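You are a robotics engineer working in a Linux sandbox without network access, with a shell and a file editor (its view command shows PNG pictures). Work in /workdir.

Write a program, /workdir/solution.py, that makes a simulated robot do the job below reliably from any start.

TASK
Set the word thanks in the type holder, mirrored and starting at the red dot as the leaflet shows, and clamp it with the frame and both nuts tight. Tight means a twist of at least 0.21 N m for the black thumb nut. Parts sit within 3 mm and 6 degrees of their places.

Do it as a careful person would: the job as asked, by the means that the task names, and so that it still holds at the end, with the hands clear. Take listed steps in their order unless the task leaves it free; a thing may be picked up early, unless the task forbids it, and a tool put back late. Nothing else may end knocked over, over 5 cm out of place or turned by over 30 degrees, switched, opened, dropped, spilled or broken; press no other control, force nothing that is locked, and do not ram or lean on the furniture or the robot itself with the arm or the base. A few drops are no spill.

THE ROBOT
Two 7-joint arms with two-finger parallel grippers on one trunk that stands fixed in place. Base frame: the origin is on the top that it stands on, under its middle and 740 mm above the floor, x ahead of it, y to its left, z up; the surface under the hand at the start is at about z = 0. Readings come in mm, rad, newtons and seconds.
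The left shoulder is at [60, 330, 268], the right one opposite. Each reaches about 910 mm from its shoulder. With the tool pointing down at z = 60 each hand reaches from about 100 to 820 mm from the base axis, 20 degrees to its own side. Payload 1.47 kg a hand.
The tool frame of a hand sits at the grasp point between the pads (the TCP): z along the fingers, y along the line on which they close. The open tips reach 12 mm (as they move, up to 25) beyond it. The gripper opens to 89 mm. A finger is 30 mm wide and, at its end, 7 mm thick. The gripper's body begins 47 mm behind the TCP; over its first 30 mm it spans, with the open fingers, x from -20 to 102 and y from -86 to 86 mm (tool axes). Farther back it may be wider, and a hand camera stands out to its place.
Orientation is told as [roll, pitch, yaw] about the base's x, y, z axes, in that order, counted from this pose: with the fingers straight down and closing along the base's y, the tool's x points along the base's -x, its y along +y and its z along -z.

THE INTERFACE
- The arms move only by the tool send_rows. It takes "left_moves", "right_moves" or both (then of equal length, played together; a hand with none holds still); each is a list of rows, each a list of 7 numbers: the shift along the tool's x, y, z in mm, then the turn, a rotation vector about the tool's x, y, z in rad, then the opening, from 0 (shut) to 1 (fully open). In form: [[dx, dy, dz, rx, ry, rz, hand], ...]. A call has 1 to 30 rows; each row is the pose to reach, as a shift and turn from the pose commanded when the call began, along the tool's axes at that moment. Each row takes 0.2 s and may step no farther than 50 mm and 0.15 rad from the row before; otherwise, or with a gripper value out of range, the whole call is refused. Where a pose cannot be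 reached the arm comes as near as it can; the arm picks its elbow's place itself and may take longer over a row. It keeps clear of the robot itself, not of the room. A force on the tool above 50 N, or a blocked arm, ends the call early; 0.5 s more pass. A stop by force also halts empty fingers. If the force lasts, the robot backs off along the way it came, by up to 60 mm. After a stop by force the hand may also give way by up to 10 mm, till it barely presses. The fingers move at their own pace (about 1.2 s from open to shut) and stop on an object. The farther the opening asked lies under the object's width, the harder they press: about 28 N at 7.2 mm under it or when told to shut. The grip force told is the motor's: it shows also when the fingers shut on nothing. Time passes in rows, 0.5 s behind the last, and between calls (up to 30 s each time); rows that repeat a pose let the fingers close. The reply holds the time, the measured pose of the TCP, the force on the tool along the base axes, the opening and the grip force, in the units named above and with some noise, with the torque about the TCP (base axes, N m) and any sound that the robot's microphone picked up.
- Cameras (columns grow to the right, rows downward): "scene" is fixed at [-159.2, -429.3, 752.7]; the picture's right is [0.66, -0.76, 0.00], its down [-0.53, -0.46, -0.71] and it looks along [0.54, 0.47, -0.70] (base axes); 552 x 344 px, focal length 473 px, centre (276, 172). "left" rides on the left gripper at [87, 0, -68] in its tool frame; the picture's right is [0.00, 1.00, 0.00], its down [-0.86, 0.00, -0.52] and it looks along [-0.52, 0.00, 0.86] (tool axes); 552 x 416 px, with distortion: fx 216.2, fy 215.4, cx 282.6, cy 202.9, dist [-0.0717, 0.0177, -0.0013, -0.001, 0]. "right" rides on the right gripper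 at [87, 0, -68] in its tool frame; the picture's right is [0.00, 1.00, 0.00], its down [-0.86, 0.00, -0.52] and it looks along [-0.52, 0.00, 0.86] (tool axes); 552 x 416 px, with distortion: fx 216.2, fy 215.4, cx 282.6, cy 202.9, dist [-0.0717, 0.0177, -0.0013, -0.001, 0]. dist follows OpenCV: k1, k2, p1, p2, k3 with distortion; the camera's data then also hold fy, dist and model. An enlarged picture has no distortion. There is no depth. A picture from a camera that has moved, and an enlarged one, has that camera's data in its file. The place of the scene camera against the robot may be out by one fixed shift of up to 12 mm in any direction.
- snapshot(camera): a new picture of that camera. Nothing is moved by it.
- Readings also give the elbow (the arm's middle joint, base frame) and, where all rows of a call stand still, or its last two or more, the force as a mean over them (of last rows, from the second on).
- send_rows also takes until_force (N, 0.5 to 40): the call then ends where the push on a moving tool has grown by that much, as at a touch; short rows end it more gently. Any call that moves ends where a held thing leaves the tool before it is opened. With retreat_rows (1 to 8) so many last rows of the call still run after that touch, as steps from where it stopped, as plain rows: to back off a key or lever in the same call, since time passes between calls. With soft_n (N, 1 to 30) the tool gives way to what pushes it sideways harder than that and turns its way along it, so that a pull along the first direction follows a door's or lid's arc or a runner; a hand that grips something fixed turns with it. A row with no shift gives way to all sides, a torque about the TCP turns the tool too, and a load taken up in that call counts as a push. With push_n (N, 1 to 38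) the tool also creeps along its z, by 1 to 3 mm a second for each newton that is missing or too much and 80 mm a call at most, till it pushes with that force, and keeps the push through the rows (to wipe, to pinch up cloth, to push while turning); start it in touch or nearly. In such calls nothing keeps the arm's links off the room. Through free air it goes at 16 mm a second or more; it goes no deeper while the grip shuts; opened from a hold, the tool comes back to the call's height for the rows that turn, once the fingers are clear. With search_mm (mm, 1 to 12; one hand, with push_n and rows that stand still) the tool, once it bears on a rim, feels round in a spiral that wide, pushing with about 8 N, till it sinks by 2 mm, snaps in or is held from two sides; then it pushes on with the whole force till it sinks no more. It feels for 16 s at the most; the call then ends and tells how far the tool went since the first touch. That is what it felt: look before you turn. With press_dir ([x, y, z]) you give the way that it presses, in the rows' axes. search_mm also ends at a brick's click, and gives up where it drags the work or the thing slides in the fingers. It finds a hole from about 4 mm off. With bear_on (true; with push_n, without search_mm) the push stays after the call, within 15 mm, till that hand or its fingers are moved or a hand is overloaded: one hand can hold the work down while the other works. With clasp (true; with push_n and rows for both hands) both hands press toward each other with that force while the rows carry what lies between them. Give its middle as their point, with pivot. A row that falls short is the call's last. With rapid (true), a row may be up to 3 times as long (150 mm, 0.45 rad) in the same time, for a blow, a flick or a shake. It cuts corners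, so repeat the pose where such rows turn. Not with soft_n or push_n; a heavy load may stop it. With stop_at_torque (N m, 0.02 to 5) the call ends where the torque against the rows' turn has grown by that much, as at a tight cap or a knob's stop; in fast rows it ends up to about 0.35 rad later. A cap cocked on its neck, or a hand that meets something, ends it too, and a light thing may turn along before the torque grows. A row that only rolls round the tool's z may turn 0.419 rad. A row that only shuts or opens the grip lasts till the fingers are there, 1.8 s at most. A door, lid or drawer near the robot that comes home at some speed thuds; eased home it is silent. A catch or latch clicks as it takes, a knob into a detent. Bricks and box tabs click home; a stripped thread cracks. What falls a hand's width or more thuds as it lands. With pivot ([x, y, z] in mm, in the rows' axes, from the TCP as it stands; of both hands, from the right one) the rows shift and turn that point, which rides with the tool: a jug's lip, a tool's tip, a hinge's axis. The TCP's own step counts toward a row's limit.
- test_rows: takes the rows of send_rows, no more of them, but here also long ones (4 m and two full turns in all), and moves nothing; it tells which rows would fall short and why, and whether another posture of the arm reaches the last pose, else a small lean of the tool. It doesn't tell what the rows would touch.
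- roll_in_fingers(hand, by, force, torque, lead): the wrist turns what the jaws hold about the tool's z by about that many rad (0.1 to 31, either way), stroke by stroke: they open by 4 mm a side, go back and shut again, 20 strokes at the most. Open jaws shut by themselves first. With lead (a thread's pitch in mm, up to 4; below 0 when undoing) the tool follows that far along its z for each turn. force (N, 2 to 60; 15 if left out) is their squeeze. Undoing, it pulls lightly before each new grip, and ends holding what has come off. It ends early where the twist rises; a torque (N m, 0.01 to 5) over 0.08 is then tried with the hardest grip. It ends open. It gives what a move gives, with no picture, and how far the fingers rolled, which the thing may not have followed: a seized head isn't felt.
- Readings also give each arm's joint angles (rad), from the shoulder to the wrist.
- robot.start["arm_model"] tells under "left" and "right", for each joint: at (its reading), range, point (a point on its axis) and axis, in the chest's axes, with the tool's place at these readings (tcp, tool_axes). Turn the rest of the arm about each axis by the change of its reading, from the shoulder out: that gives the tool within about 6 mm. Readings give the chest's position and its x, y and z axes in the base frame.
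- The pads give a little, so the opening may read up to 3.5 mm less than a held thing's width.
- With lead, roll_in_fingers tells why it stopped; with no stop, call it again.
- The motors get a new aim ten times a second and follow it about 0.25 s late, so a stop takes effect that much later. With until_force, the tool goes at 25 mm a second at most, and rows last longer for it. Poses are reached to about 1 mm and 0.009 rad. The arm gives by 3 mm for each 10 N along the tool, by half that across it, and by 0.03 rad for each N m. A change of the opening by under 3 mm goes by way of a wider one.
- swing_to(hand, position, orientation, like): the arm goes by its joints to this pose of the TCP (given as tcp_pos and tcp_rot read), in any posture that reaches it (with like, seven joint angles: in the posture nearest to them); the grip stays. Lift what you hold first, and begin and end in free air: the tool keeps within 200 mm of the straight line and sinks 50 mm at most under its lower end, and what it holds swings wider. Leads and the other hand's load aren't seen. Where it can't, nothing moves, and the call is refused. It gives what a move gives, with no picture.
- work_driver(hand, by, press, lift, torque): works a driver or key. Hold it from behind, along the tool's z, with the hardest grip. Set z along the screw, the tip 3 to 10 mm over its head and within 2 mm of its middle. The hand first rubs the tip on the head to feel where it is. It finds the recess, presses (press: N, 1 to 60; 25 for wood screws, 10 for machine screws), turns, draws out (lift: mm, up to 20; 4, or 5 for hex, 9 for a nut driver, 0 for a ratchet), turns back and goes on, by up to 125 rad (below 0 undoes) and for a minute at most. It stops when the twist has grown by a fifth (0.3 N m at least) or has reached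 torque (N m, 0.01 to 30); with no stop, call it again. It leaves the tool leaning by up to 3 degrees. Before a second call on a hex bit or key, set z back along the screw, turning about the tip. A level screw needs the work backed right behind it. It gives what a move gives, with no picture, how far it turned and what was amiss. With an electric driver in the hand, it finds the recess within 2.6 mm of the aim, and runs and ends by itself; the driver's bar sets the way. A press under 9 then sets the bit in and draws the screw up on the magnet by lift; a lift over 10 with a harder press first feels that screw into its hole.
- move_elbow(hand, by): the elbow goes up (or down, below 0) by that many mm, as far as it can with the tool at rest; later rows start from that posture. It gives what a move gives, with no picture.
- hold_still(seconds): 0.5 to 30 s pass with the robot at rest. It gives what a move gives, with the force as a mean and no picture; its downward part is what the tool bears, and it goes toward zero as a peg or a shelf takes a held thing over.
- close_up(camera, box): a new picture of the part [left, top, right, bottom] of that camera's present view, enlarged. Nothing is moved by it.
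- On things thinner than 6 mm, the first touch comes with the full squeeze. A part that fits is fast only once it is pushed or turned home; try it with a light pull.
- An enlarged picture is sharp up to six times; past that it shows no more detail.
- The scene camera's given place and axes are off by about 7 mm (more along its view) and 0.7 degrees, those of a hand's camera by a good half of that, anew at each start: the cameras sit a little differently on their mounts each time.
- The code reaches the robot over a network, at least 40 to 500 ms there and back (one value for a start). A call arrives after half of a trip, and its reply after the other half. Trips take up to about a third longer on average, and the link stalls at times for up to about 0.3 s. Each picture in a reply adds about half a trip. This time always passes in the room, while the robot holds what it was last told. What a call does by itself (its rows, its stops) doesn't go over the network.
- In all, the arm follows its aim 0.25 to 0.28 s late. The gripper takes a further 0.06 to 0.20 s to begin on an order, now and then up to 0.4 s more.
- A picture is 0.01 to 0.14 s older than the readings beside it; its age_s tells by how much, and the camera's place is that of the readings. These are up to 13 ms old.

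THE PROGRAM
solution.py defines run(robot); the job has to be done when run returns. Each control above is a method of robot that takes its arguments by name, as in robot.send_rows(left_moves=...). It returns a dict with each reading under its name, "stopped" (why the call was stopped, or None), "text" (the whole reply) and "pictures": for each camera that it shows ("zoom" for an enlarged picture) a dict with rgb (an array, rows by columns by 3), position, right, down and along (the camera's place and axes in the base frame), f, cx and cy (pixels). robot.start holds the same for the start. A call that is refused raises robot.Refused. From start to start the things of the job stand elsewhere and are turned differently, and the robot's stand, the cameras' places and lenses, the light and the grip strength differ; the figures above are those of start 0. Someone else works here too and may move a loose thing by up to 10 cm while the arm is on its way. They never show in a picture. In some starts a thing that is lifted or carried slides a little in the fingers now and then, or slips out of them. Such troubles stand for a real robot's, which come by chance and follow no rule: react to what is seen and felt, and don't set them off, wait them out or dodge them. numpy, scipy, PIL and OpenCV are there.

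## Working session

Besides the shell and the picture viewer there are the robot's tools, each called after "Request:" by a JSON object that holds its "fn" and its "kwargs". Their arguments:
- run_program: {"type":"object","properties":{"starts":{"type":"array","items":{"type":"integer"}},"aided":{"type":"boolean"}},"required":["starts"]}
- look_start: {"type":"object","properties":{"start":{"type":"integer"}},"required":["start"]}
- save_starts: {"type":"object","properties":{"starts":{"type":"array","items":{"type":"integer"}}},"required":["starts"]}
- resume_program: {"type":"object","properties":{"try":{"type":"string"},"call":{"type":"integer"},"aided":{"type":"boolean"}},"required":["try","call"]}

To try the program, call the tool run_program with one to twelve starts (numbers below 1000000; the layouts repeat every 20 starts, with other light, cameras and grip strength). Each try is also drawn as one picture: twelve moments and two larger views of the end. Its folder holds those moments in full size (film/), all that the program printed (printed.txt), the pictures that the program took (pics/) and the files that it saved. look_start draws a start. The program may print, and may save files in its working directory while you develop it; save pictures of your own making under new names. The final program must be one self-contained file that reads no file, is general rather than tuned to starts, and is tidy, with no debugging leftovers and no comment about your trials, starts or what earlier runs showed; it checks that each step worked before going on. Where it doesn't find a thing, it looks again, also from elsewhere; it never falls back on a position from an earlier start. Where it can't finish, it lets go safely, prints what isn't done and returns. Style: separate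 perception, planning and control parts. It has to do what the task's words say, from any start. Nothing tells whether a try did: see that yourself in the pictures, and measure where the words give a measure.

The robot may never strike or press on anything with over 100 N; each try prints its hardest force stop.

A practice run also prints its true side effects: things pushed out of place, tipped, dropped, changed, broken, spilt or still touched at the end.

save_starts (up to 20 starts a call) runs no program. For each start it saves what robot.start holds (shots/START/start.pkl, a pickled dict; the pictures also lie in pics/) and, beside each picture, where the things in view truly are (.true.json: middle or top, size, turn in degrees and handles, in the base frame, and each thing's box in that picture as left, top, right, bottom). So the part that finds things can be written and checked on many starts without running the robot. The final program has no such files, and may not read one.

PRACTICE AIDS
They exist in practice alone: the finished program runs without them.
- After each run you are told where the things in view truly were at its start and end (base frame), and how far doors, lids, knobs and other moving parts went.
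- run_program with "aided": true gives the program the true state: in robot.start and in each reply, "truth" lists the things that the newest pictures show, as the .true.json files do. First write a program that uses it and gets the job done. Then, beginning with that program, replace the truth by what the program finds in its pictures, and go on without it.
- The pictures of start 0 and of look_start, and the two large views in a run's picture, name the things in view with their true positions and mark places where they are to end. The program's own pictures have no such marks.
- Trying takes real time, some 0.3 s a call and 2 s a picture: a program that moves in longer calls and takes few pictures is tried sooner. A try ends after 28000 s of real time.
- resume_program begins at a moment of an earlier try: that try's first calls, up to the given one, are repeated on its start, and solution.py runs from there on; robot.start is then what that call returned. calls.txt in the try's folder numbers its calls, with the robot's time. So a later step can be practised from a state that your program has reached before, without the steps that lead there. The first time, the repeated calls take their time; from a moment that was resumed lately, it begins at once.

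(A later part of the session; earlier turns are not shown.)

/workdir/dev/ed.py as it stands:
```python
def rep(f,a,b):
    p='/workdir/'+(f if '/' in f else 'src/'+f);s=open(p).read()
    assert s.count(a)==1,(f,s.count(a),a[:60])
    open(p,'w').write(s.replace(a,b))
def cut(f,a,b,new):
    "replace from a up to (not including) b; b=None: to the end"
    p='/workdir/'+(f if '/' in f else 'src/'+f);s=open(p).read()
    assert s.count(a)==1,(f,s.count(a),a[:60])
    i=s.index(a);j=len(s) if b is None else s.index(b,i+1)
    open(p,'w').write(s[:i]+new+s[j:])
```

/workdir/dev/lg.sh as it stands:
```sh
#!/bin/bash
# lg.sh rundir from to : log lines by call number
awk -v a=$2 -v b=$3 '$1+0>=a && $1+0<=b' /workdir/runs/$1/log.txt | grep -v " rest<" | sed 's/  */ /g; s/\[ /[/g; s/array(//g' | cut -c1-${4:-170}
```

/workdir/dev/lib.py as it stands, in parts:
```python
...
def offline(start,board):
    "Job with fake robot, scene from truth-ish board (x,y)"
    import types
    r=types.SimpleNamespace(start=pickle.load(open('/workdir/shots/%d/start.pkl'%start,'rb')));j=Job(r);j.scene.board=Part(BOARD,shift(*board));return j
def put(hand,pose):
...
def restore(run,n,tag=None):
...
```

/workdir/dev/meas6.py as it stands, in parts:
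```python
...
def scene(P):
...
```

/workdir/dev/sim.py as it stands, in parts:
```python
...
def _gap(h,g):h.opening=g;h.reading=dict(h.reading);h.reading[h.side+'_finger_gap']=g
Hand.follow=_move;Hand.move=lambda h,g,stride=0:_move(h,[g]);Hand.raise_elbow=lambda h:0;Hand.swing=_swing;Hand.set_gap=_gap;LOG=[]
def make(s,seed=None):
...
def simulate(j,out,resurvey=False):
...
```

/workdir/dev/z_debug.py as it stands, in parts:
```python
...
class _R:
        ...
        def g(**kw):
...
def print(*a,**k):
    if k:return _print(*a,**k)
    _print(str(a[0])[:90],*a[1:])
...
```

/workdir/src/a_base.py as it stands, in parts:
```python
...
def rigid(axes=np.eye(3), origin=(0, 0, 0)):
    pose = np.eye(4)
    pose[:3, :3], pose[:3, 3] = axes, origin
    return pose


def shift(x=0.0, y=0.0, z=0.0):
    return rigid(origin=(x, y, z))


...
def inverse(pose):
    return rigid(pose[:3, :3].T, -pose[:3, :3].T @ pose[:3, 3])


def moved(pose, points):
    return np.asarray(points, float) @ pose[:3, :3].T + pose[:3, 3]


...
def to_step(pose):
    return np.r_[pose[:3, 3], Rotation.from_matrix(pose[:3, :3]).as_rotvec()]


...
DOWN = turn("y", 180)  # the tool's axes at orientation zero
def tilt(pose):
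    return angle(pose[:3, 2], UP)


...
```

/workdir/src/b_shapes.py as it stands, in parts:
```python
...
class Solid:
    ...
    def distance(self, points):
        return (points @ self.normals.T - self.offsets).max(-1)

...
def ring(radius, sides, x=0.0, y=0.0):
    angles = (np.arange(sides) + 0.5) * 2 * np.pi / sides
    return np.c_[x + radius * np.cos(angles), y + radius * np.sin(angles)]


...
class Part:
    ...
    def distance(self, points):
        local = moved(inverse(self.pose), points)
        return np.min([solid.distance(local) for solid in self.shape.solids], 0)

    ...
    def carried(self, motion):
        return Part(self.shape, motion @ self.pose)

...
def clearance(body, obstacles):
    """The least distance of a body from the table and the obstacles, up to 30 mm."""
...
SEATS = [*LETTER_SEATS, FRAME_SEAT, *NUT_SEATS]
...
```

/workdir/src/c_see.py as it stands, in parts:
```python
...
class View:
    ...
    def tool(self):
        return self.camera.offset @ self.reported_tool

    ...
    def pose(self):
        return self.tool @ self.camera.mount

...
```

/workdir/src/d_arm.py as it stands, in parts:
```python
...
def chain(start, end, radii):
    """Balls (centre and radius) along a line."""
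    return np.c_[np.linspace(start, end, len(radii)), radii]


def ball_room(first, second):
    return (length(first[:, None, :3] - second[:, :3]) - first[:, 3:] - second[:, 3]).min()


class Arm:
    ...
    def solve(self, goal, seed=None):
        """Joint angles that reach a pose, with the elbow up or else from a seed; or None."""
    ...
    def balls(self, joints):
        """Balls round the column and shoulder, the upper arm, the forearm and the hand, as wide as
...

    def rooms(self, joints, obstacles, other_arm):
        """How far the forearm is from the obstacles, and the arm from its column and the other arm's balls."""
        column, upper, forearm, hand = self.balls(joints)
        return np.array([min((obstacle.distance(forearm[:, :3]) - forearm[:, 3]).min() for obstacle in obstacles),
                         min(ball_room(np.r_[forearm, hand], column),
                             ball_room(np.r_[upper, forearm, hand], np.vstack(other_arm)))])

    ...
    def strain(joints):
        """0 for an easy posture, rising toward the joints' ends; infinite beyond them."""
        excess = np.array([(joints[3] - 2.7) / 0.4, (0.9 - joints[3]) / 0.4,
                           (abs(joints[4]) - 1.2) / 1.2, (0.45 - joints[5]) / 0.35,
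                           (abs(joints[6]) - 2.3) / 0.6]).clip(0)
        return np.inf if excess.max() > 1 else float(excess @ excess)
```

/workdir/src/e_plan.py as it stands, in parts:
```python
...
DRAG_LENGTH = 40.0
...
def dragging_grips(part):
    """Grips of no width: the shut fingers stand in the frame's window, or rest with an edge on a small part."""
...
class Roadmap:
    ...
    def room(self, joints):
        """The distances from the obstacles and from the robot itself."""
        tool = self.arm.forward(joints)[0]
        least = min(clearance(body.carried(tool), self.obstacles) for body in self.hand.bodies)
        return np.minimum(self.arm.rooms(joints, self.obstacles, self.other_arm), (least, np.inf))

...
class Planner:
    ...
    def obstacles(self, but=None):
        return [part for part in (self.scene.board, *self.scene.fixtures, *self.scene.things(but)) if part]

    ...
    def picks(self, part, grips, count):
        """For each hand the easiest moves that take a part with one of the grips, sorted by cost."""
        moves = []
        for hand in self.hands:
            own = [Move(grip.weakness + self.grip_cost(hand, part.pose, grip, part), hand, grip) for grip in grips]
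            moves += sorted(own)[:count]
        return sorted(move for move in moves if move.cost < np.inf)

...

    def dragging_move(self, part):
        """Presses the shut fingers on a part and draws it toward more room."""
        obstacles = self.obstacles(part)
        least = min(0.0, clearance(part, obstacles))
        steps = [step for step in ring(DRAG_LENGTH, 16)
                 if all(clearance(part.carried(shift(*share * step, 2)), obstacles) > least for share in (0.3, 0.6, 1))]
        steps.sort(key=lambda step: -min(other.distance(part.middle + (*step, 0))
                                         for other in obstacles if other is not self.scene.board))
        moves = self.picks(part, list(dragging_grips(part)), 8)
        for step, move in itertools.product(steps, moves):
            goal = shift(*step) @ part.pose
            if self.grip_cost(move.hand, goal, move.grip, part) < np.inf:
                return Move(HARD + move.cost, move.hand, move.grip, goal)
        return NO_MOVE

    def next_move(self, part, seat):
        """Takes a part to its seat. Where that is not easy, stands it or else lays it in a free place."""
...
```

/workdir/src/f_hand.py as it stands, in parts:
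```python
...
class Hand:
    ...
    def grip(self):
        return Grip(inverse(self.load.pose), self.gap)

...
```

```bash
cd /workdir/dev && cat > /tmp/t1.py <<'EOF'
import sys;sys.path.insert(0,'/workdir/dev')
from lib import *
import time
for run,n in (('032_start61',615),('032_start61',798)):
    j,S=restore(run,n,'plan');p=S['part'];H=j.scene.holder;pl=j.planner
    print(p.middle,H.middle,j.scene.board.middle,[(q.shape.name,q.middle) for q in j.scene.loose])
    obs=pl.obstacles(p)
    for st in ring(40,16):print(st,moved(inverse(rigid(H.pose[:3,:3])),(*st,0)),[round(clearance(p.carried(shift(*st,2)),[o]),1) for o in obs])
    print([(m.hand.side,round(m.cost,2)) for m in pl.picks(p,list(dragging_grips(p)),8)])
EOF
python3 /tmp/t1.py; ls /workdir/runs/032_start61 /workdir/runs/032_start61/film
```

```text
[335.06 -34.81  17.08] [286.01 -43.7   31.  ] [366.87  -8.52   4.02] [('nut', array([ 409.23, -230.14,   14.98])), ('nut', array([376.19, -87.78,  14.86])), ('frame', array([335.06, -34.81,  17.08]))]
[39.23  7.8 ] [  9.2  -38.93   0.  ] [np.float64(2.0), np.float64(9.9), np.float64(9.9), np.float64(9.9), np.float64(9.9), np.float64(-5.9)]
[33.26 22.22] [ 23.4  -32.44   0.01] [np.float64(2.0), np.float64(9.9), np.float64(9.9), np.float64(9.9), np.float64(9.9), np.float64(-6.2)]
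[22.22 33.26] [ 34.03 -21.02   0.01] [np.float64(2.0), np.float64(9.9), np.float64(9.9), np.float64(9.9), np.float64(9.9), np.float64(-6.7)]
[ 7.8  39.23] [39.48 -6.4   0.02] [np.float64(2.0), np.float64(9.9), np.float64(9.9), np.float64(3.2), np.float64(9.9), np.float64(2.0)]
[-7.8  39.23] [38.93  9.2   0.02] [np.float64(2.0), np.float64(9.9), np.float64(9.9), np.float64(-1.0), np.float64(9.9), np.float64(9.9)]
[-22.22  33.26] [32.44 23.4   0.01] [np.float64(2.0), np.float64(9.9), np.float64(9.9), np.float64(-8.0), np.float64(9.9), np.float64(9.9)]
[-33.26  22.22] [21.02 34.03  0.01] [np.float64(2.0), np.float64(9.9), np.float64(9.9), np.float64(-10.7), np.float64(9.9), np.float64(9.9)]
[-39.23   7.8 ] [ 6.4  39.48  0.  ] [np.float64(2.0), np.float64(9.9), np.float64(9.9), np.float64(-9.9), np.float64(9.9), np.float64(9.9)]
[-39.23  -7.8 ] [-9.2  38.93 -0.  ] [np.float64(2.0), np.float64(9.9), np.float64(9.9), np.float64(-10.1), np.float64(9.9), np.float64(9.9)]
[-33.26 -22.22] [-23.4   32.44  -0.01] [np.float64(2.0), np.float64(9.9), np.float64(9.9), np.float64(-10.5), np.float64(9.9), np.float64(9.9)]
[-22.22 -33.26] [-34.03  21.02  -0.01] [np.float64(1.9), np.float64(9.9), np.float64(9.9), np.float64(-6.2), np.float64(9.9), np.float64(9.9)]
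[ -7.8  -39.23] [-39.48   6.4   -0.02] [np.float64(1.9), np.float64(9.9), np.float64(9.9), np.float64(-1.3), np.float64(9.9), np.float64(9.9)]
[  7.8  -39.23] [-38.93  -9.2   -0.02] [np.float64(2.0), np.float64(9.9), np.float64(9.9), np.float64(5.2), np.float64(9.9), np.float64(-1.4)]
[ 22.22 -33.26] [-32.44 -23.4   -0.01] [np.float64(2.0), np.float64(9.9), np.float64(9.9), np.float64(9.9), np.float64(9.9), np.float64(-4.8)]
[ 33.26 -22.22] [-21.02 -34.03  -0.01] [np.float64(2.0), np.float64(9.9), np.float64(9.9), np.float64(9.9), np.float64(9.9), np.float64(-4.7)]
[39.23 -7.8 ] [ -6.4  -39.48  -0.  ] [np.float64(2.0), np.float64(9.9), np.float64(9.9), np.float64(9.9), np.float64(9.9), np.float64(-3.8)]
[('right', np.float64(0.61)), ('right', np.float64(0.63)), ('right', np.float64(0.63)), ('right', np.float64(0.64)), ('right', np.float64(0.65)), ('right', np.float64(0.66)), ('right', np.float64(0.68)), ('right', np.float64(0.68)), ('left', np.float64(0.72)), ('left', np.float64(0.72)), ('left', np.float64(0.73)), ('left', np.float64(0.76)), ('left', np.float64(0.76)), ('left', np.float64(0.76)), ('left', np.float64(0.76)), ('left', np.float64(0.77))]
[342.47 -27.18  10.6 ] [286.88 -43.44  31.01] [366.87  -8.52   4.02] [('frame', array([342.47, -27.18,  10.6 ])), ('nut', array([378.44, -83.89,  14.92])), ('nut', array([ 411.42, -226.86,   14.99]))]
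[39.23  7.8 ] [  9.17 -38.94   0.01] [np.float64(2.0), np.float64(10.1), np.float64(6.5), np.float64(10.1), np.float64(-6.4), np.float64(10.1)]
[33.26 22.22] [ 23.37 -32.46   0.02] [np.float64(2.0), np.float64(10.1), np.float64(10.1), np.float64(10.1), np.float64(-6.2), np.float64(10.1)]
[22.22 33.26] [ 34.01 -21.05   0.03] [np.float64(2.0), np.float64(10.1), np.float64(10.1), np.float64(10.1), np.float64(-6.8), np.float64(10.1)]
[ 7.8  39.23] [39.48 -6.43  0.03] [np.float64(2.0), np.float64(10.1), np.float64(10.1), np.float64(7.7), np.float64(-2.7), np.float64(10.1)]
[-7.8  39.23] [38.94  9.17  0.02] [np.float64(2.0), np.float64(10.1), np.float64(10.1), np.float64(-4.9), np.float64(10.1), np.float64(10.1)]
[-22.22  33.26] [32.46 23.37  0.02] [np.float64(2.0), np.float64(10.1), np.float64(10.1), np.float64(-5.0), np.float64(10.1), np.float64(10.1)]
[-33.26  22.22] [21.05 34.01  0.01] [np.float64(2.0), np.float64(10.1), np.float64(10.1), np.float64(-7.2), np.float64(10.1), np.float64(10.1)]
[-39.23   7.8 ] [ 6.43 39.48 -0.  ] [np.float64(2.0), np.float64(10.1), np.float64(10.1), np.float64(-7.2), np.float64(10.1), np.float64(10.1)]
[-39.23  -7.8 ] [-9.17 38.94 -0.01] [np.float64(2.0), np.float64(10.1), np.float64(10.1), np.float64(-7.2), np.float64(10.1), np.float64(10.1)]
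[-33.26 -22.22] [-23.37  32.46  -0.02] [np.float64(2.0), np.float64(10.1), np.float64(10.1), np.float64(-7.2), np.float64(10.1), np.float64(10.1)]
[-22.22 -33.26] [-34.01  21.05  -0.03] [np.float64(2.0), np.float64(10.1), np.float64(10.1), np.float64(-5.0), np.float64(10.1), np.float64(10.1)]
[ -7.8  -39.23] [-39.48   6.43  -0.03] [np.float64(2.0), np.float64(10.1), np.float64(10.1), np.float64(-4.8), np.float64(9.2), np.float64(10.1)]
[  7.8  -39.23] [-38.94  -9.17  -0.02] [np.float64(2.0), np.float64(10.1), np.float64(10.1), np.float64(10.1), np.float64(-4.2), np.float64(10.1)]
[ 22.22 -33.26] [-32.46 -23.37  -0.02] [np.float64(2.0), np.float64(10.1), np.float64(10.1), np.float64(10.1), np.float64(-6.8), np.float64(10.1)]
[ 33.26 -22.22] [-21.05 -34.01  -0.01] [np.float64(2.0), np.float64(10.1), np.float64(10.1), np.float64(10.1), np.float64(-4.2), np.float64(10.1)]
[39.23 -7.8 ] [ -6.43 -39.48   0.  ] [np.float64(2.0), np.float64(10.1), np.float64(5.7), np.float64(10.1), np.float64(-2.3), np.float64(10.1)]
[('right', np.float64(0.86)), ('right', np.float64(0.9)), ('right', np.float64(0.9)), ('left', np.float64(0.91)), ('right', np.float64(0.93)), ('right', np.float64(0.93)), ('right', np.float64(0.94)), ('left', np.float64(0.96)), ('left', np.float64(0.97)), ('right', np.float64(0.97)), ('right', np.float64(0.98)), ('left', np.float64(0.99)), ('left', np.float64(1.0)), ('left', np.float64(1.01)), ('left', np.float64(1.05)), ('left', np.float64(1.05))]
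/workdir/runs/032_start61:
calls.txt
film
film.png
log.txt
pics
printed.txt
seen.pkl
solution.py
states.pkl
views.pkl

/workdir/runs/032_start61/film:
00_0s.png
01_49s.png
02_93s.png
03_157s.png
04_243s.png
05_387s.png
06_561s.png
07_782s.png
08_965s.png
09_1201s.png
10_1413s.png
11_1667s.png
```

```bash
cd /workdir && cat > /tmp/e1.py <<'EOF'
exec(open('/workdir/dev/ed.py').read())
cut('e_plan.py','    def dragging_move(self, part):','        moves = self.picks(part, list(dragging_grips','''    def dragging_move(self, part):
        """Draws a part toward more room with the shut fingers."""
        walls = [self.scene.holder, *self.scene.fixtures]
        least = min(0.0, clearance(part, [self.scene.board, *walls]))
        steps = [step for step in ring(DRAG_LENGTH, 16)
                 if all(clearance(part.carried(shift(*share * step, 2)), [self.scene.board, *walls]) > least
                        for share in (0.3, 0.6, 1))]
        steps.sort(key=lambda step: -min(wall.distance(part.middle + (*step, 0)) for wall in walls))
''')
EOF
python3 /tmp/e1.py; cd dev; cat > /tmp/t1.py <<'EOF'
import sys;sys.path.insert(0,'/workdir/dev')
from lib import *
import time
for run,n in (('032_start61',615),('032_start61',798),('032_start69',826),('032_start69',938),('032_start77',723),('032_start60',1569),('032_start60',1696)):
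    j,S=restore(run,n,'plan');p=S['part'];H=j.scene.holder
    print(run,n,p.shape.name,'rel holder',to_step(inverse(H.pose)@p.pose)*[1,1,1,57,57,57],'clear',clearance(p,[H]))
    t=time.process_time()
    try:
        m=j.planner.next_move(p,SEATS[S['seat']]);print('  ',m.hand.side,m.cost,m.grip.width,to_step(m.grip.tool@DOWN),None if m.goal is None else ((inverse(H.pose)@m.goal)[:3,3],tilt(m.goal)),time.process_time()-t)
    except Setback as e:print('  ',e,time.process_time()-t)
EOF
(python3 /tmp/t1.py > /tmp/o1.txt 2>&1; python3 sim.py 3 5 >> /tmp/o1.txt 2>&1) & timeout 550 python3 sim.py 13 18 19; wait; cat /tmp/o1.txt
```

```text
032_start61 615 frame rel holder [ 10.65 -47.97   6.69  16.99   0.03  -0.58] clear 0.9360704140546012
   right 4.110464263374961 0 [-35.     0.    26.02   0.    -0.     0.  ] (array([ 34.04, -80.42,   6.7 ]), np.float64(17.07378170787513)) 3.4971916490000003
032_start61 798 frame rel holder [ 18.21 -54.99   0.11  -0.01  -0.04  -0.81] clear 1.3197814261847576
   right 4.359944911962284 0 [-35.     0.    26.02   0.    -0.     0.  ] (array([ 41.58, -87.45,   0.13]), np.float64(2.1241641244543493e-05)) 3.538942179
032_start69 826 frame rel holder [-16.08  58.13  -8.25  -0.81  15.38 177.81] clear 5.321972583557123
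   left 4.412480066704138 0 [35.    0.   26.02  0.   -0.    0.  ] (array([ -9.64,  97.03, -14.98]), np.float64(8.537736462515939e-07)) 3.4320257489999992
032_start69 938 frame rel holder [ -16.27   63.15   -8.82    0.51  -15.15 -177.4 ] clear 8.047567716471391
   right 4.372665559708144 0 [-35.     0.    26.02   0.    -0.     3.14] (array([ -9.66, 102.04, -15.46]), np.float64(1.9636793863786756e-05)) 3.3296320290000008
032_start77 723 frame rel holder [ 13.8  -43.15  10.79  27.37   0.98   5.05] clear 0.9504817720333243
   right 4.091423864042962 0 [-35.     0.    26.02   0.    -0.     0.  ] (array([ 14.05, -83.15,  10.78]), np.float64(27.497069629380185)) 3.3743847690000006
032_start60 1569 letter S rel holder [-204.68  101.51   18.44   53.02 -107.19  -86.38] clear 8.037777189457007
   left 3.0360804690018095 16.5 [ 0.   14.   11.12 -1.3   1.3   1.14] (array([-214.69,   25.08,   18.38]), np.float64(102.52411438583361)) 12.401033477000002
032_start60 1696 letter S rel holder [-204.33  102.6    18.49   54.95 -105.34  -84.84] clear 8.097366741180206
   left 3.002880061267359 16.5 [ 0.   14.   11.12 -1.3   1.3   1.14] (array([-214.4 ,   24.4 ,   18.37]), np.float64(102.5272246575323)) 12.168515797000001
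Traceback (most recent call last):
  File "/workdir/dev/sim.py", line 64, in <module>
    try:simulate(make(s,seed),out,seed is not None)
        ~~~~~~~~^^^^^^^^^^^^^^^^^^^^^^^^^^^^^^^^^^^
  File "/workdir/dev/sim.py", line 34, in simulate
    look(j,0)
    ~~~~^^^^^
  File "/workdir/dev/sim.py", line 31, in look
    j.travel(hand,shift(x,hand.sign*y,300)@turn('z',hand.sign*yaw)@turn('y',pitch)@DOWN);hand.set_gap(FULL_GAP)
    ~~~~~~~~^^^^^^^^^^^^^^^^^^^^^^^^^^^^^^^^^^^^^^^^^^^^^^^^^^^^^^^^^^^^^^^^^^^^^^^^^^^^
  File "/workdir/src/g_job.py", line 34, in travel
    hand.right_elbow()
    ~~~~~~~~~~~~~~~~^^
  File "/workdir/src/f_hand.py", line 89, in right_elbow
    with suppress(self.robot.Refused):
                  ^^^^^^^^^^^^^^^^^^
AttributeError: 'types.SimpleNamespace' object has no attribute 'Refused'Traceback (most recent call last):
  File "/workdir/dev/sim.py", line 64, in <module>
    try:simulate(make(s,seed),out,seed is not None)
        ~~~~~~~~^^^^^^^^^^^^^^^^^^^^^^^^^^^^^^^^^^^
  File "/workdir/dev/sim.py", line 34, in simulate
    look(j,0)
    ~~~~^^^^^
  File "/workdir/dev/sim.py", line 31, in look
    j.travel(hand,shift(x,hand.sign*y,300)@turn('z',hand.sign*yaw)@turn('y',pitch)@DOWN);hand.set_gap(FULL_GAP)
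    ~~~~~~~~^^^^^^^^^^^^^^^^^^^^^^^^^^^^^^^^^^^^^^^^^^^^^^^^^^^^^^^^^^^^^^^^^^^^^^^^^^^^
  File "/workdir/src/g_job.py", line 34, in travel
    hand.right_elbow()
    ~~~~~~~~~~~~~~~~^^
  File "/workdir/src/f_hand.py", line 89, in right_elbow
    with suppress(self.robot.Refused):
                  ^^^^^^^^^^^^^^^^^^
AttributeError: 'types.SimpleNamespace' object has no attribute 'Refused'
```

```bash
cd /workdir/dev && sed -i "s/r=types.SimpleNamespace(start=pickle.load/r=types.SimpleNamespace(Refused=KeyError,start=pickle.load/" lib.py && sed -i 's/Hand.raise_elbow=lambda h:0/Hand.right_elbow=lambda h:0/' sim.py && (python3 sim.py 3 5 6 > /tmp/o1.txt 2>&1 & timeout 560 python3 sim.py 13 18 19; wait; cat /tmp/o1.txt)
```

```text
13 Tl0.9 Hr0.7 Ar1.1 Nr0.7 Kl1.5*(w19 t0>0 7s) Kl0.8 Sl1.7*(w22 t23>0 6s) Sl0.3 fl0.8 nr1.8 [r90] nr0.8 [l150] 155s
18 Tl0.6~4 Hl1.5*(w22 t15>0 5s) Hl0.4 FAIL no free way for the left hand 54s
19 Tr1.0~4 Hr2.1*(w24 t30>0 5s) FAIL no free way for the right hand 41s
3 FAIL no free way for the left hand 16s
5 Tl0.5 Hr1.0 Al0.8 Nr1.6*(w22 t22>0 7s) Nl1.1 Kl1.5 FAIL no hand can reach the seat of the letter S 60s
6 Tl0.9 noway noway Hl2.8*(w32 t1>90 24s) Hl2.3*(w22 t45>0 4s) Hl0.7 Al1.6*(w22 t30>0 7s) Al0.6 Nl0.9 Kl0.5 Sl1.0 fl0.7 nr1.0~5 [r120] nr0.7 [r150] 230s
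```

```bash
cd /workdir && diff bak/src_031/d_arm.py src/d_arm.py; dev/lg.sh 032_start71 405 418 330; dev/lg.sh 032_start62 262 268 330
```

```text
79a80
>         knuckle = wrist + 1.45 * (moved(tool, (0, 0, -250)) - wrist)
83c84
<                 np.r_[chain(elbow, wrist, (75, 55, 48, 46, 42, 50)),
---
>                 np.r_[chain(elbow, wrist, (75, 55, 48, 46, 42, 50)), [(*knuckle, 46)],
405 683 follow<travel r [245.9 37.5 74.5] F [-0.2 0.7 -1.8] Tz -0.02 gap 22.0 26.7 
406 685 follow<travel r [234.6 48.1 81.7] F [-0.6 -0.1 -1.5] Tz 0.02 gap 22.0 27.1 
407 688 follow<travel r [262.3 61.6 76.1] F [0.2 0.2 -1. ] Tz 0.04 gap 22.0 27.1 
408 690 follow<travel r [308.5 115.4 74.2] F [0.3 0.3 -1.5] Tz 0.0 gap 22.0 26.7 
409 691 follow<travel r [321.5 149.3 66.7] F [0.6 0.1 -1.4] Tz -0.01 gap 22.0 27.0 
411 SEE measure_load letter A 0.89 [11.6 0. 50.6 81.8 -0. 160.3] tilt 54.1 cpu 0.1 ('err', [2.7, -0.3, -1.8]))
412 694 feel<put_down r [320.7 148.5 57.7] F [0.3 -0.1 -1.7] Tz -0.01 gap 22.0 26.9 
413 697 feel<put_down r [320.9 148.9 50.9] F [0.4 -0.4 0.1] Tz 0.0 gap 22.0 26.6 stopped in row 11 (right hand): touch
414 TRUTH letter a type [350. 149. 25.] yaw 0.0 tilt 0
414 698 set_gap<release r [321. 148.9 50.9] F [-0.6 0.6 0.2] Tz 0.01 gap 33.6 0.1 
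415 700 move<release r [277. 148.3 95.7] F [0.1 0.1 0.1] Tz 0.0 gap 33.6 0.0 right hand out of reach, approached as far as the arm can: row 5 (row 5: the arm would meet the other arm; short by 7.0 mm and 0.0 rad)
415 SETBACK the right hand's move ended early (out of reach)
416 701 move<let_go r [277.2 148.4 95.6] F [-0.3 0.1 -0.1] Tz 0.01 gap 33.6 0.0 right hand out of reach, approached as far as the arm can: row 1 (row 1: the arm would meet the other arm; short by 8.0 mm and 0.0 rad)
416 SETBACK the right hand's move ended early (out of reach)
417 707 follow<travel r [277. 148.5 96.7] F [0.5 -1.1 0.1] Tz -0.01 gap 33.6 0.1 right hand out of reach, approached as far as the arm can: row 1 (row 1: the arm would meet the other arm; short by 14.0 mm and 0.0 rad)
417 SETBACK the right hand's move ended early (out of reach)
262 SEE find_small_things letter H 0.52 [350.4 289.8 16.3 -22.7 24.3 83.2] tilt 30.3 cpu 1.7
263 SEE find_small_things letter T 0.58 [356.4 -89.8 46. 80.8 -57.5 -90.4] tilt 85.8 cpu 2.5
263 PLAN letter T [339.4 -88.8 47.2] left cost 1.73 w 18.0 weak 0.46 tooltilt 52 ([260.5, 90.6, 8. ]), 0) cpu 2.4
264 398 travel<park r [217.6 -518. 220.1] F [0. 0.2 -0.2] Tz -0.01 gap 88.3 0.0 [-0. 2.7 1.6] 
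265 400 set_gap<approach l [289.9 199.7 300.5] F [-0.3 0.4 0.4] Tz 0.05 gap 28.5 0.0 
266 404 follow<travel l [343.9 85.1 242.2] F [0. 0.2 1. ] Tz -0.03 gap 28.5 0.0 
267 406 follow<travel l [292.6 -77.1 140. ] F [-0.1 0. -0.2] Tz -0.01 gap 28.5 0.1 left hand out of reach, approached as far as the arm can: row 7 (row 7: the arm would meet the other arm; short by 10.0 mm and 0.035 rad)
267 SETBACK the left hand's move ended early (out of reach)
268 412 follow<travel l [365.3 63. 174.8] F [0.5 0.3 0.1] Tz 0.03 gap 28.5 0.0 
```

```bash
cd /workdir && cat dev/t_self.py; grep -h "out of reach\|refused" runs/02[5-9]*/log.txt runs/03*/log.txt | grep -v "SETBACK the" | cut -c1-260 | head -50
```

```text
exec(open('/workdir/dev/lib.py').read())
import types
R=[]
for d in sorted(glob.glob('runs/02[2-5]*')+glob.glob('runs/03*')):
    if not os.path.exists(d+'/states.pkl'):continue
    D=pickle.load(open(d+'/states.pkl','rb'));j=Job(types.SimpleNamespace(start=D['start']))
    for S in D['states']:
        Q=[np.array(x['reading'][h.side+'_joint angles']) for x,h in zip(S['hands'],j.hands)];BL=[h.arm.balls(q) for h,q in zip(j.hands,Q)];N='column upper fore hand'.split()
        for k in(0,1):
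            res=[]
            for a in(1,2,3):
                for b,BB in zip(N,BL[1-k]):
                    A=BL[k];X=length(A[a][:,None,:3]-BB[:,:3])-A[a][:,3:]-BB[:,3];res.append((round(X.min()),N[a],b,tuple(map(int,np.unravel_index(X.argmin(),X.shape)))))
            r=min(res)
            if r[0]<45:
                tool,P,AX=j.hands[k].arm.forward(Q[k]);c=BL[1-k][N.index(r[2])][r[3][1],:3]-P[5]
                R.append((r,d[5:],S['n'],S['tag'][-12:],'rel wrist: j6 %d j7 %d j5 %d'%(c@AX[5],c@AX[6],c@AX[4]),round(length(c))))
for r in sorted(R):print(*r)
print(moved(inverse(tool),P[4:]))
198 SETBACK refused swing_to right [ 96.9 142.9 110. ] it found no way there; nothing moved
198 SETBACK refused swing_to right [ 96.9 142.9  98.5] it found no way there; nothing moved
200 SETBACK refused swing_to right [ 85.8 145.9  97.1] it found no way there; nothing moved
201 SETBACK refused swing_to right [ 96.9 142.9 110. ] it found no way there; nothing moved
201 SETBACK refused swing_to right [ 96.9 142.9  98.5] it found no way there; nothing moved
out of reach
3 7 raise_elbow<travel l [280.7 169.8 298.9] F [-0.9  0.   0.1] Tz -0.01 gap 89.1 0.2  left hand out of reach, approached as far as the arm can: row 1
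5 9 raise_elbow<travel l [280.  170.1 299.8] F [ 0.5  0.4 -0.9] Tz 0.03 gap 89.1 0.1  left hand out of reach, approached as far as the arm can: row 1
7 12 raise_elbow<travel l [280.  170.1 299.8] F [0.1 0.3 0.3] Tz 0.01 gap 89.1 0.1  left hand out of reach, approached as far as the arm can: row 1
9 14 raise_elbow<travel l [279.9 170.  300.6] F [-0.2  0.6  0. ] Tz 0.02 gap 89.1 0.1  left hand out of reach, approached as far as the arm can: row 1
3 5 raise_elbow<travel l [280.4 169.6 299.9] F [0.2 1.1 0.2] Tz -0.01 gap 89.0 0.0  left hand out of reach, approached as far as the arm can: row 1 | head pan, tilt: [0.204, 1.115]
5 6 raise_elbow<travel l [280.1 169.8 299.7] F [-1.  -0.2  0.5] Tz -0.01 gap 89.0 0.0  left hand out of reach, approached as far as the arm can: row 1 | head pan, tilt: [0.204, 1.115]
10 17 raise_elbow<travel r [ 280.3 -170.5  299.5] F [ 0.7 -0.1 -0.9] Tz 0.0 gap 88.7 0.0  right hand out of reach, approached as far as the arm can: row 1
19 27 raise_elbow<travel r [ 279.6 -169.6  299.7] F [-1.1 -0.6  0.6] Tz 0.01 gap 88.7 0.2  right hand out of reach, approached as far as the arm can: row 1
28 37 raise_elbow<travel r [ 280.3 -170.3  299.3] F [ 0.4 -0.5  0.1] Tz -0.04 gap 88.7 0.0  right hand out of reach, approached as far as the arm can: row 1
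37 47 raise_elbow<travel r [ 280.5 -170.2  301. ] F [ 0.  -0.7  0.2] Tz 0.02 gap 88.7 0.0  right hand out of reach, approached as far as the arm can: row 1
10 16 raise_elbow<travel r [ 282.1 -168.6  299.8] F [ 0.1  0.8 -0.1] Tz 0.0 gap 88.9 0.1  right hand out of reach, approached as far as the arm can: row 1
19 26 raise_elbow<travel r [ 278.8 -170.6  300.1] F [-0.2  0.3 -0.2] Tz 0.0 gap 88.9 0.1  right hand out of reach, approached as far as the arm can: row 1
10 18 raise_elbow<travel r [ 278.6 -169.7  298. ] F [-0.4 -0.9  0.3] Tz 0.01 gap 88.8 0.1  right hand out of reach, approached as far as the arm can: row 1
19 30 raise_elbow<travel r [ 280.3 -170.   300.5] F [ 0.7 -1.5 -1. ] Tz -0.01 gap 88.8 0.2  right hand out of reach, approached as far as the arm can: row 1
10 14 raise_elbow<travel r [ 279.4 -170.1  299.8] F [-0.7 -0.1 -0.9] Tz 0.01 gap 88.8 0.1  right hand out of reach, approached as far as the arm can: row 1
19 24 raise_elbow<travel r [ 280.6 -169.5  299.6] F [-0.4  0.  -0.7] Tz 0.04 gap 88.8 0.1  right hand out of reach, approached as far as the arm can: row 1
10 15 raise_elbow<travel r [ 278.9 -168.6  300.4] F [0.6 0.2 0.2] Tz -0.03 gap 88.6 0.1  right hand out of reach, approached as far as the arm can: row 1
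19 24 raise_elbow<travel r [ 280.3 -170.2  299.5] F [ 0.7 -0.3  0.1] Tz -0.01 gap 88.6 0.0  right hand out of reach, approached as far as the arm can: row 1
28 33 raise_elbow<travel r [ 280.4 -170.1  300.4] F [0.8 0.1 0.1] Tz -0.02 gap 88.6 0.1  right hand out of reach, approached as far as the arm can: row 1
37 42 raise_elbow<travel r [ 280.  -171.4  299.2] F [0.2 0.4 0.1] Tz 0.01 gap 88.6 0.0  right hand out of reach, approached as far as the arm can: row 1
5 8 raise_elbow<travel l [279.9 170.2 300. ] F [-0.3  0.7  0.5] Tz -0.02 gap 88.6 0.1  left hand out of reach, approached as far as the arm can: row 1 | hardest press of base, trunk or arm so far: 200 N | stops so far: 2
7 10 raise_elbow<travel l [280.1 169.3 300. ] F [ 0.4  0.6 -0.1] Tz 0.0 gap 88.6 0.2  left hand out of reach, approached as far as the arm can: row 1 | hardest press of base, trunk or arm so far: 200 N | stops so far: 2
10 14 raise_elbow<travel r [ 278.9 -170.   300. ] F [-0.4  1.   0.2] Tz -0.03 gap 88.9 0.1  right hand out of reach, approached as far as the arm can: row 1
19 23 raise_elbow<travel r [ 280.4 -169.7  299.9] F [ 0.3 -0.4 -0.2] Tz 0.0 gap 88.9 0.1  right hand out of reach, approached as far as the arm can: row 1
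10 16 raise_elbow<travel r [ 279.6 -168.3  300.1] F [ 0.8 -0.1  0.7] Tz 0.02 gap 88.9 0.1  right hand out of reach, approached as far as the arm can: row 1
19 26 raise_elbow<travel r [ 279.6 -170.7  299.8] F [-0.1  0.5  0. ] Tz -0.04 gap 88.9 0.2  right hand out of reach, approached as far as the arm can: row 1
10 16 raise_elbow<travel r [ 279.8 -169.7  299. ] F [ 0.6 -0.1 -0.2] Tz 0.0 gap 88.8 0.1  right hand out of reach, approached as far as the arm can: row 1
19 26 raise_elbow<travel r [ 279.9 -170.3  300.4] F [-0.6  0.2  0.3] Tz 0.02 gap 88.8 0.0  right hand out of reach, approached as far as the arm can: row 1
3 6 raise_elbow<travel l [279.6 170.3 299.3] F [0.4 0.9 0.3] Tz -0.04 gap 88.9 0.0  left hand out of reach, approached as far as the arm can: row 1
12 17 raise_elbow<travel r [ 280.3 -169.3  299.1] F [-0.1  0.3 -0.2] Tz -0.02 gap 88.8 0.1  right hand out of reach, approached as far as the arm can: row 1
21 26 raise_elbow<travel r [ 279.8 -170.5  299.8] F [-0.1 -0.6 -0.8] Tz 0.0 gap 88.8 0.0  right hand out of reach, approached as far as the arm can: row 1
52 SETBACK refused send_rows None 0 row 1 steps farther than a row can; nothing moved
267 406 follow<travel l [292.6 -77.1 140. ] F [-0.1  0.  -0.2] Tz -0.01 gap 28.5 0.1  left hand out of reach, approached as far as the arm can: row 7 (row 7: the arm would meet the other arm; short by 10.0 mm and 0.035 rad)
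523 1131 feel<reach_in r [ 201.1 -337.1   46.4] F [0.5 0.7 0.2] Tz -0.02 gap 42.3 0.1  right hand out of reach, approached as far as the arm can: row 4 (row 4: the arm would meet the robot's body; short by 5.0 mm and 0.0 rad)
415 700 move<release r [277.  148.3  95.7] F [0.1 0.1 0.1] Tz 0.0 gap 33.6 0.0  right hand out of reach, approached as far as the arm can: row 5 (row 5: the arm would meet the other arm; short by 7.0 mm and 0.0 rad)
416 701 move<let_go r [277.2 148.4  95.6] F [-0.3  0.1 -0.1] Tz 0.01 gap 33.6 0.0  right hand out of reach, approached as far as the arm can: row 1 (row 1: the arm would meet the other arm; short by 8.0 mm and 0.0 rad)
417 707 follow<travel r [277.  148.5  96.7] F [ 0.5 -1.1  0.1] Tz -0.01 gap 33.6 0.1  right hand out of reach, approached as far as the arm can: row 1 (row 1: the arm would meet the other arm; short by 14.0 mm and 0.0 rad)
```

```bash
cd /workdir && python3 dev/t_self.py | head -24; cd dev; cat > /tmp/t2.py <<'EOF'
import sys;sys.path.insert(0,'/workdir/dev')
from sim import *
import traceback
s=int(sys.argv[1]);out=[];j=make(s)
try:simulate(j,out)
except Setback as e:
    tb=e.__traceback__;fr=[]
    while tb:fr.append(tb.tb_frame);tb=tb.tb_next
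    print(s,out,e,[(f.f_code.co_name,f.f_lineno) for f in fr])
    L=fr[-1].f_locals
    if 'goal' in L:
        rm=L['self'];h=rm.hand;g=L['goal'];print('aim',to_step(h.aim@DOWN),'goal',to_step(g@DOWN),len(L['ends']),len(L['stops'])-len(L['targets']))
        for q in (h.joints,h.arm.solve(g)):
            if q is None:print(None);continue
            print(q,rm.room(q),h.arm.strain(q));c,u,f,hh=h.arm.balls(q)
            print(' obst',[(o.shape.name,(o.distance(f[:,:3])-f[:,3]).round()) for o in j.scene.fixtures]);print(' col',[round(ball_room(b[None],c)) for b in f],' other',[round(ball_room(b[None],np.vstack(rm.other_arm))) for b in f])
EOF
(python3 /tmp/t2.py 3;python3 /tmp/t2.py 18) > /tmp/o1.txt 2>&1 & python3 /tmp/t2.py 19; wait; cat /tmp/o1.txt
```

```text
(-7, 'fore', 'column', (6, 9)) 032_start71 415 ut of reach) rel wrist: j6 -83 j7 9 j5 137 201
(-7, 'fore', 'column', (6, 9)) 032_start71 416 ut of reach) rel wrist: j6 -83 j7 9 j5 137 201
(-7, 'fore', 'column', (6, 9)) 032_start71 417 ut of reach) rel wrist: j6 -82 j7 9 j5 138 201
(-2, 'fore', 'column', (6, 13)) 032_start62 267 ut of reach) rel wrist: j6 57 j7 18 j5 -195 219
(4, 'hand', 'column', (3, 9)) 031_start53 483 plan rel wrist: j6 114 j7 123 j5 183 220
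(6, 'hand', 'column', (3, 13)) 031_start98 672 see rel wrist: j6 -127 j7 -96 j5 -135 187
(7, 'hand', 'column', (0, 9)) 032_start72 506 plan rel wrist: j6 7 j7 -130 j5 56 140
(7, 'hand', 'column', (0, 9)) 032_start72 506 see rel wrist: j6 7 j7 -130 j5 56 140
(7, 'hand', 'column', (9, 9)) 031_start98 581 plan rel wrist: j6 155 j7 175 j5 154 239
(7, 'hand', 'column', (9, 9)) 031_start98 581 see rel wrist: j6 155 j7 175 j5 154 239
(8, 'hand', 'column', (3, 13)) 032_start61 233 see rel wrist: j6 -131 j7 -98 j5 -122 183
(8, 'hand', 'column', (9, 9)) 031_start98 546 plan rel wrist: j6 155 j7 175 j5 152 238
(8, 'hand', 'column', (9, 9)) 031_start98 546 see rel wrist: j6 155 j7 175 j5 152 238
(9, 'hand', 'column', (9, 9)) 031_start98 513 plan rel wrist: j6 156 j7 176 j5 152 240
(9, 'hand', 'column', (9, 9)) 031_start98 513 see rel wrist: j6 156 j7 176 j5 152 240
(11, 'hand', 'column', (3, 13)) 032_start68 267 see rel wrist: j6 -136 j7 -109 j5 -139 196
(13, 'fore', 'column', (6, 13)) 032_start66 133  the fingers rel wrist: j6 -75 j7 -29 j5 -143 226
(13, 'hand', 'column', (9, 9)) 031_start98 475 plan rel wrist: j6 153 j7 178 j5 153 241
(13, 'hand', 'column', (9, 9)) 031_start98 475 see rel wrist: j6 153 j7 178 j5 153 241
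(14, 'hand', 'hand', (6, 9)) 032_start68 297 see rel wrist: j6 23 j7 248 j5 63 250
(14, 'hand', 'hand', (9, 6)) 032_start68 297 see rel wrist: j6 -52 j7 -145 j5 -225 256
(17, 'fore', 'column', (7, 13)) 031_start98 268 he left hand rel wrist: j6 -85 j7 -81 j5 -44 148
(17, 'hand', 'column', (9, 13)) 032_start69 245 see rel wrist: j6 -168 j7 -98 j5 -46 195
(18, 'hand', 'column', (3, 13)) 032_start45 75 plan rel wrist: j6 -69 j7 -101 j5 -216 235
19 ['Tr1.0~4', 'Hr2.1*(w24 t30>0 5s)'] no free way for the right hand [('<module>', 9), ('simulate', 50), ('travel', 38), ('trail', 215), ('route', 199)]
aim [130.48 -52.84  85.73  -0.65  -0.27  -2.62] goal [ 320.   -178.28   88.93    0.61   -0.61    1.48] 1 5
[ 1.44 -0.01 -0.3   2.5   0.28  1.12  0.51] [ 15.76 133.41] 0.0
 obst [('stand', array([168., 143., 105., 111., 119., 121., 121., 156., 102.])), ('surroundings', array([171., 211., 195., 175., 156., 145., 214., 133., 174.]))]
 col [151, 141, 133, 139, 164, 192, 284, 186, 217]  other [349, 326, 299, 275, 265, 218, 158, 252, 202]
[ 0.09 -0.26  0.    2.89  1.18  0.87  0.7 ] [ 5.69 65.23] 0.21573615446191272
 obst [('stand', array([172., 140.,  95.,  45.,  68., 107., 157.,  88., 142.])), ('surroundings', array([123., 147., 158., 147., 104.,  49.,  16.,  84.,  30.]))]
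 col [151, 119, 85, 65, 73, 93, 160, 71, 132]  other [386, 408, 427, 450, 482, 495, 579, 512, 497]
3 [] no free way for the left hand [('<module>', 9), ('simulate', 40), ('make_room_for', 59), ('park', 53), ('travel', 40), ('route', 199)]
aim [300.   170.   300.    -0.27   0.     3.13] goal [217.35 517.6  220.    -0.    -0.    -1.75] 2 1
[ 0.67 -0.79  0.    2.52 -0.11  1.27  0.7 ] [ 30.   133.81] 0.0
 obst [('stand', array([118., 142., 154., 160., 169., 165., 188., 169., 177.])), ('surroundings', array([370., 335., 287., 234., 183., 120., 121., 150., 106.]))]
 col [151, 141, 134, 141, 168, 198, 286, 202, 209]  other [561, 520, 462, 402, 345, 280, 204, 268, 310]
[-0.87 -0.83  0.    2.73 -0.    1.24  0.52] [30.  98.1] 0.005486617115468922
 obst [('stand', array([ 94., 124., 124., 118., 114.,  99., 175., 107., 107.])), ('surroundings', array([351., 326., 288., 245., 204., 151.,  85., 133., 186.]))]
 col [151, 128, 105, 98, 115, 139, 227, 147, 147]  other [333, 380, 421, 453, 493, 528, 606, 509, 563]
18 ['Tl0.6~4', 'Hl1.5*(w22 t15>0 7s)', 'Hl0.4'] no free way for the left hand [('<module>', 9), ('simulate', 40), ('make_room_for', 59), ('park', 53), ('travel', 40), ('route', 199)]
aim [221.24   0.72 131.35   0.    -0.     1.52] goal [217.35 517.7  220.    -0.    -0.    -1.75] 2 4
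[ 0.75 -0.21  0.37  2.55  0.11  0.79 -0.59] [ 30.  123.9] 0.0
 obst [('stand', array([172., 154., 124.,  89., 127., 109., 170.,  87., 147.])), ('surroundings', array([258., 249., 227., 200., 175., 199., 252., 225., 189.]))]
 col [151, 136, 124, 124, 146, 172, 280, 177, 186]  other [379, 352, 317, 286, 267, 246, 189, 223, 283]
[-0.87 -0.83  0.    2.73  0.    1.24  0.52] [30.   98.17] 0.005318156083636655
 obst [('stand', array([ 94., 124., 124., 118., 115.,  99., 175., 107., 107.])), ('surroundings', array([351., 326., 288., 245., 204., 152.,  85., 133., 186.]))]
 col [151, 128, 105, 98, 115, 139, 227, 147, 147]  other [234, 310, 376, 440, 508, 565, 672, 561, 586]
```

```bash
cd /workdir && cat > /tmp/e1.py <<'EOF'
exec(open('/workdir/dev/ed.py').read())
cut('d_arm.py','                np.r_[chain(elbow, wrist, (75','    def rooms(','''                np.r_[chain(elbow, wrist, (75, 55, 48, 46, 42, 50)),
                      chain(wrist - 35 * axes[5], wrist + 35 * axes[5], (42, 42))],
                np.r_[np.c_[moved(tool, self.HAND_BALLS[:, :3]), self.HAND_BALLS[:, 3]], [(*knuckle, 46)]])

''')
EOF
python3 /tmp/e1.py; cd dev; (python3 sim.py 3 5 > /tmp/o1.txt 2>&1 & timeout 560 python3 sim.py 18 19; wait; cat /tmp/o1.txt)
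```

```text
18 Tl0.6~4 Hl1.5*(w22 t15>0 6s) Hl0.4 Ar1.7*(w22 t23>0 6s) Ar0.5 Nl2.8*(w21 t45>0 6s) Nr0.8 Kr0.9 dragl4.6(t44 6s) Sl3.4*(w22 t39>0 2s) Sl0.7 fl0.8 nl1.0 [l150] nl1.3 [l150] 253s
19 Tr1.0~4 Hr2.1*(w24 t30>0 3s) Hr0.7 Ar1.7*(w22 t22>0 4s) Ar0.7 Nl2.2*(w21 t30>0 4s) Nr0.8~4 Kl1.8*(w22 t23>0 7s) Kl0.7 dragl4.4(t45 5s) Sl2.8*(w16 t38>0 5s) Sr0.8 fl1.0~4 nr1.1~4 [r150] nl2.2~6 [r60] 236s
3 Tr0.6~5 Hl0.9~5 Ar0.8~5 Nr3.5*(w22 t31>0 2s) Nr0.7 Kr1.1 Sr1.4*(w22 t15>0 6s) Sr0.5 fr0.8 nr1.2 [r150] nr2.3 [l150] 192s
5 Tl0.5 Hr1.0 Al0.8 Nr1.6*(w22 t22>0 6s) Nl1.1 Kl1.5 FAIL no hand can reach the seat of the letter S 52s
```

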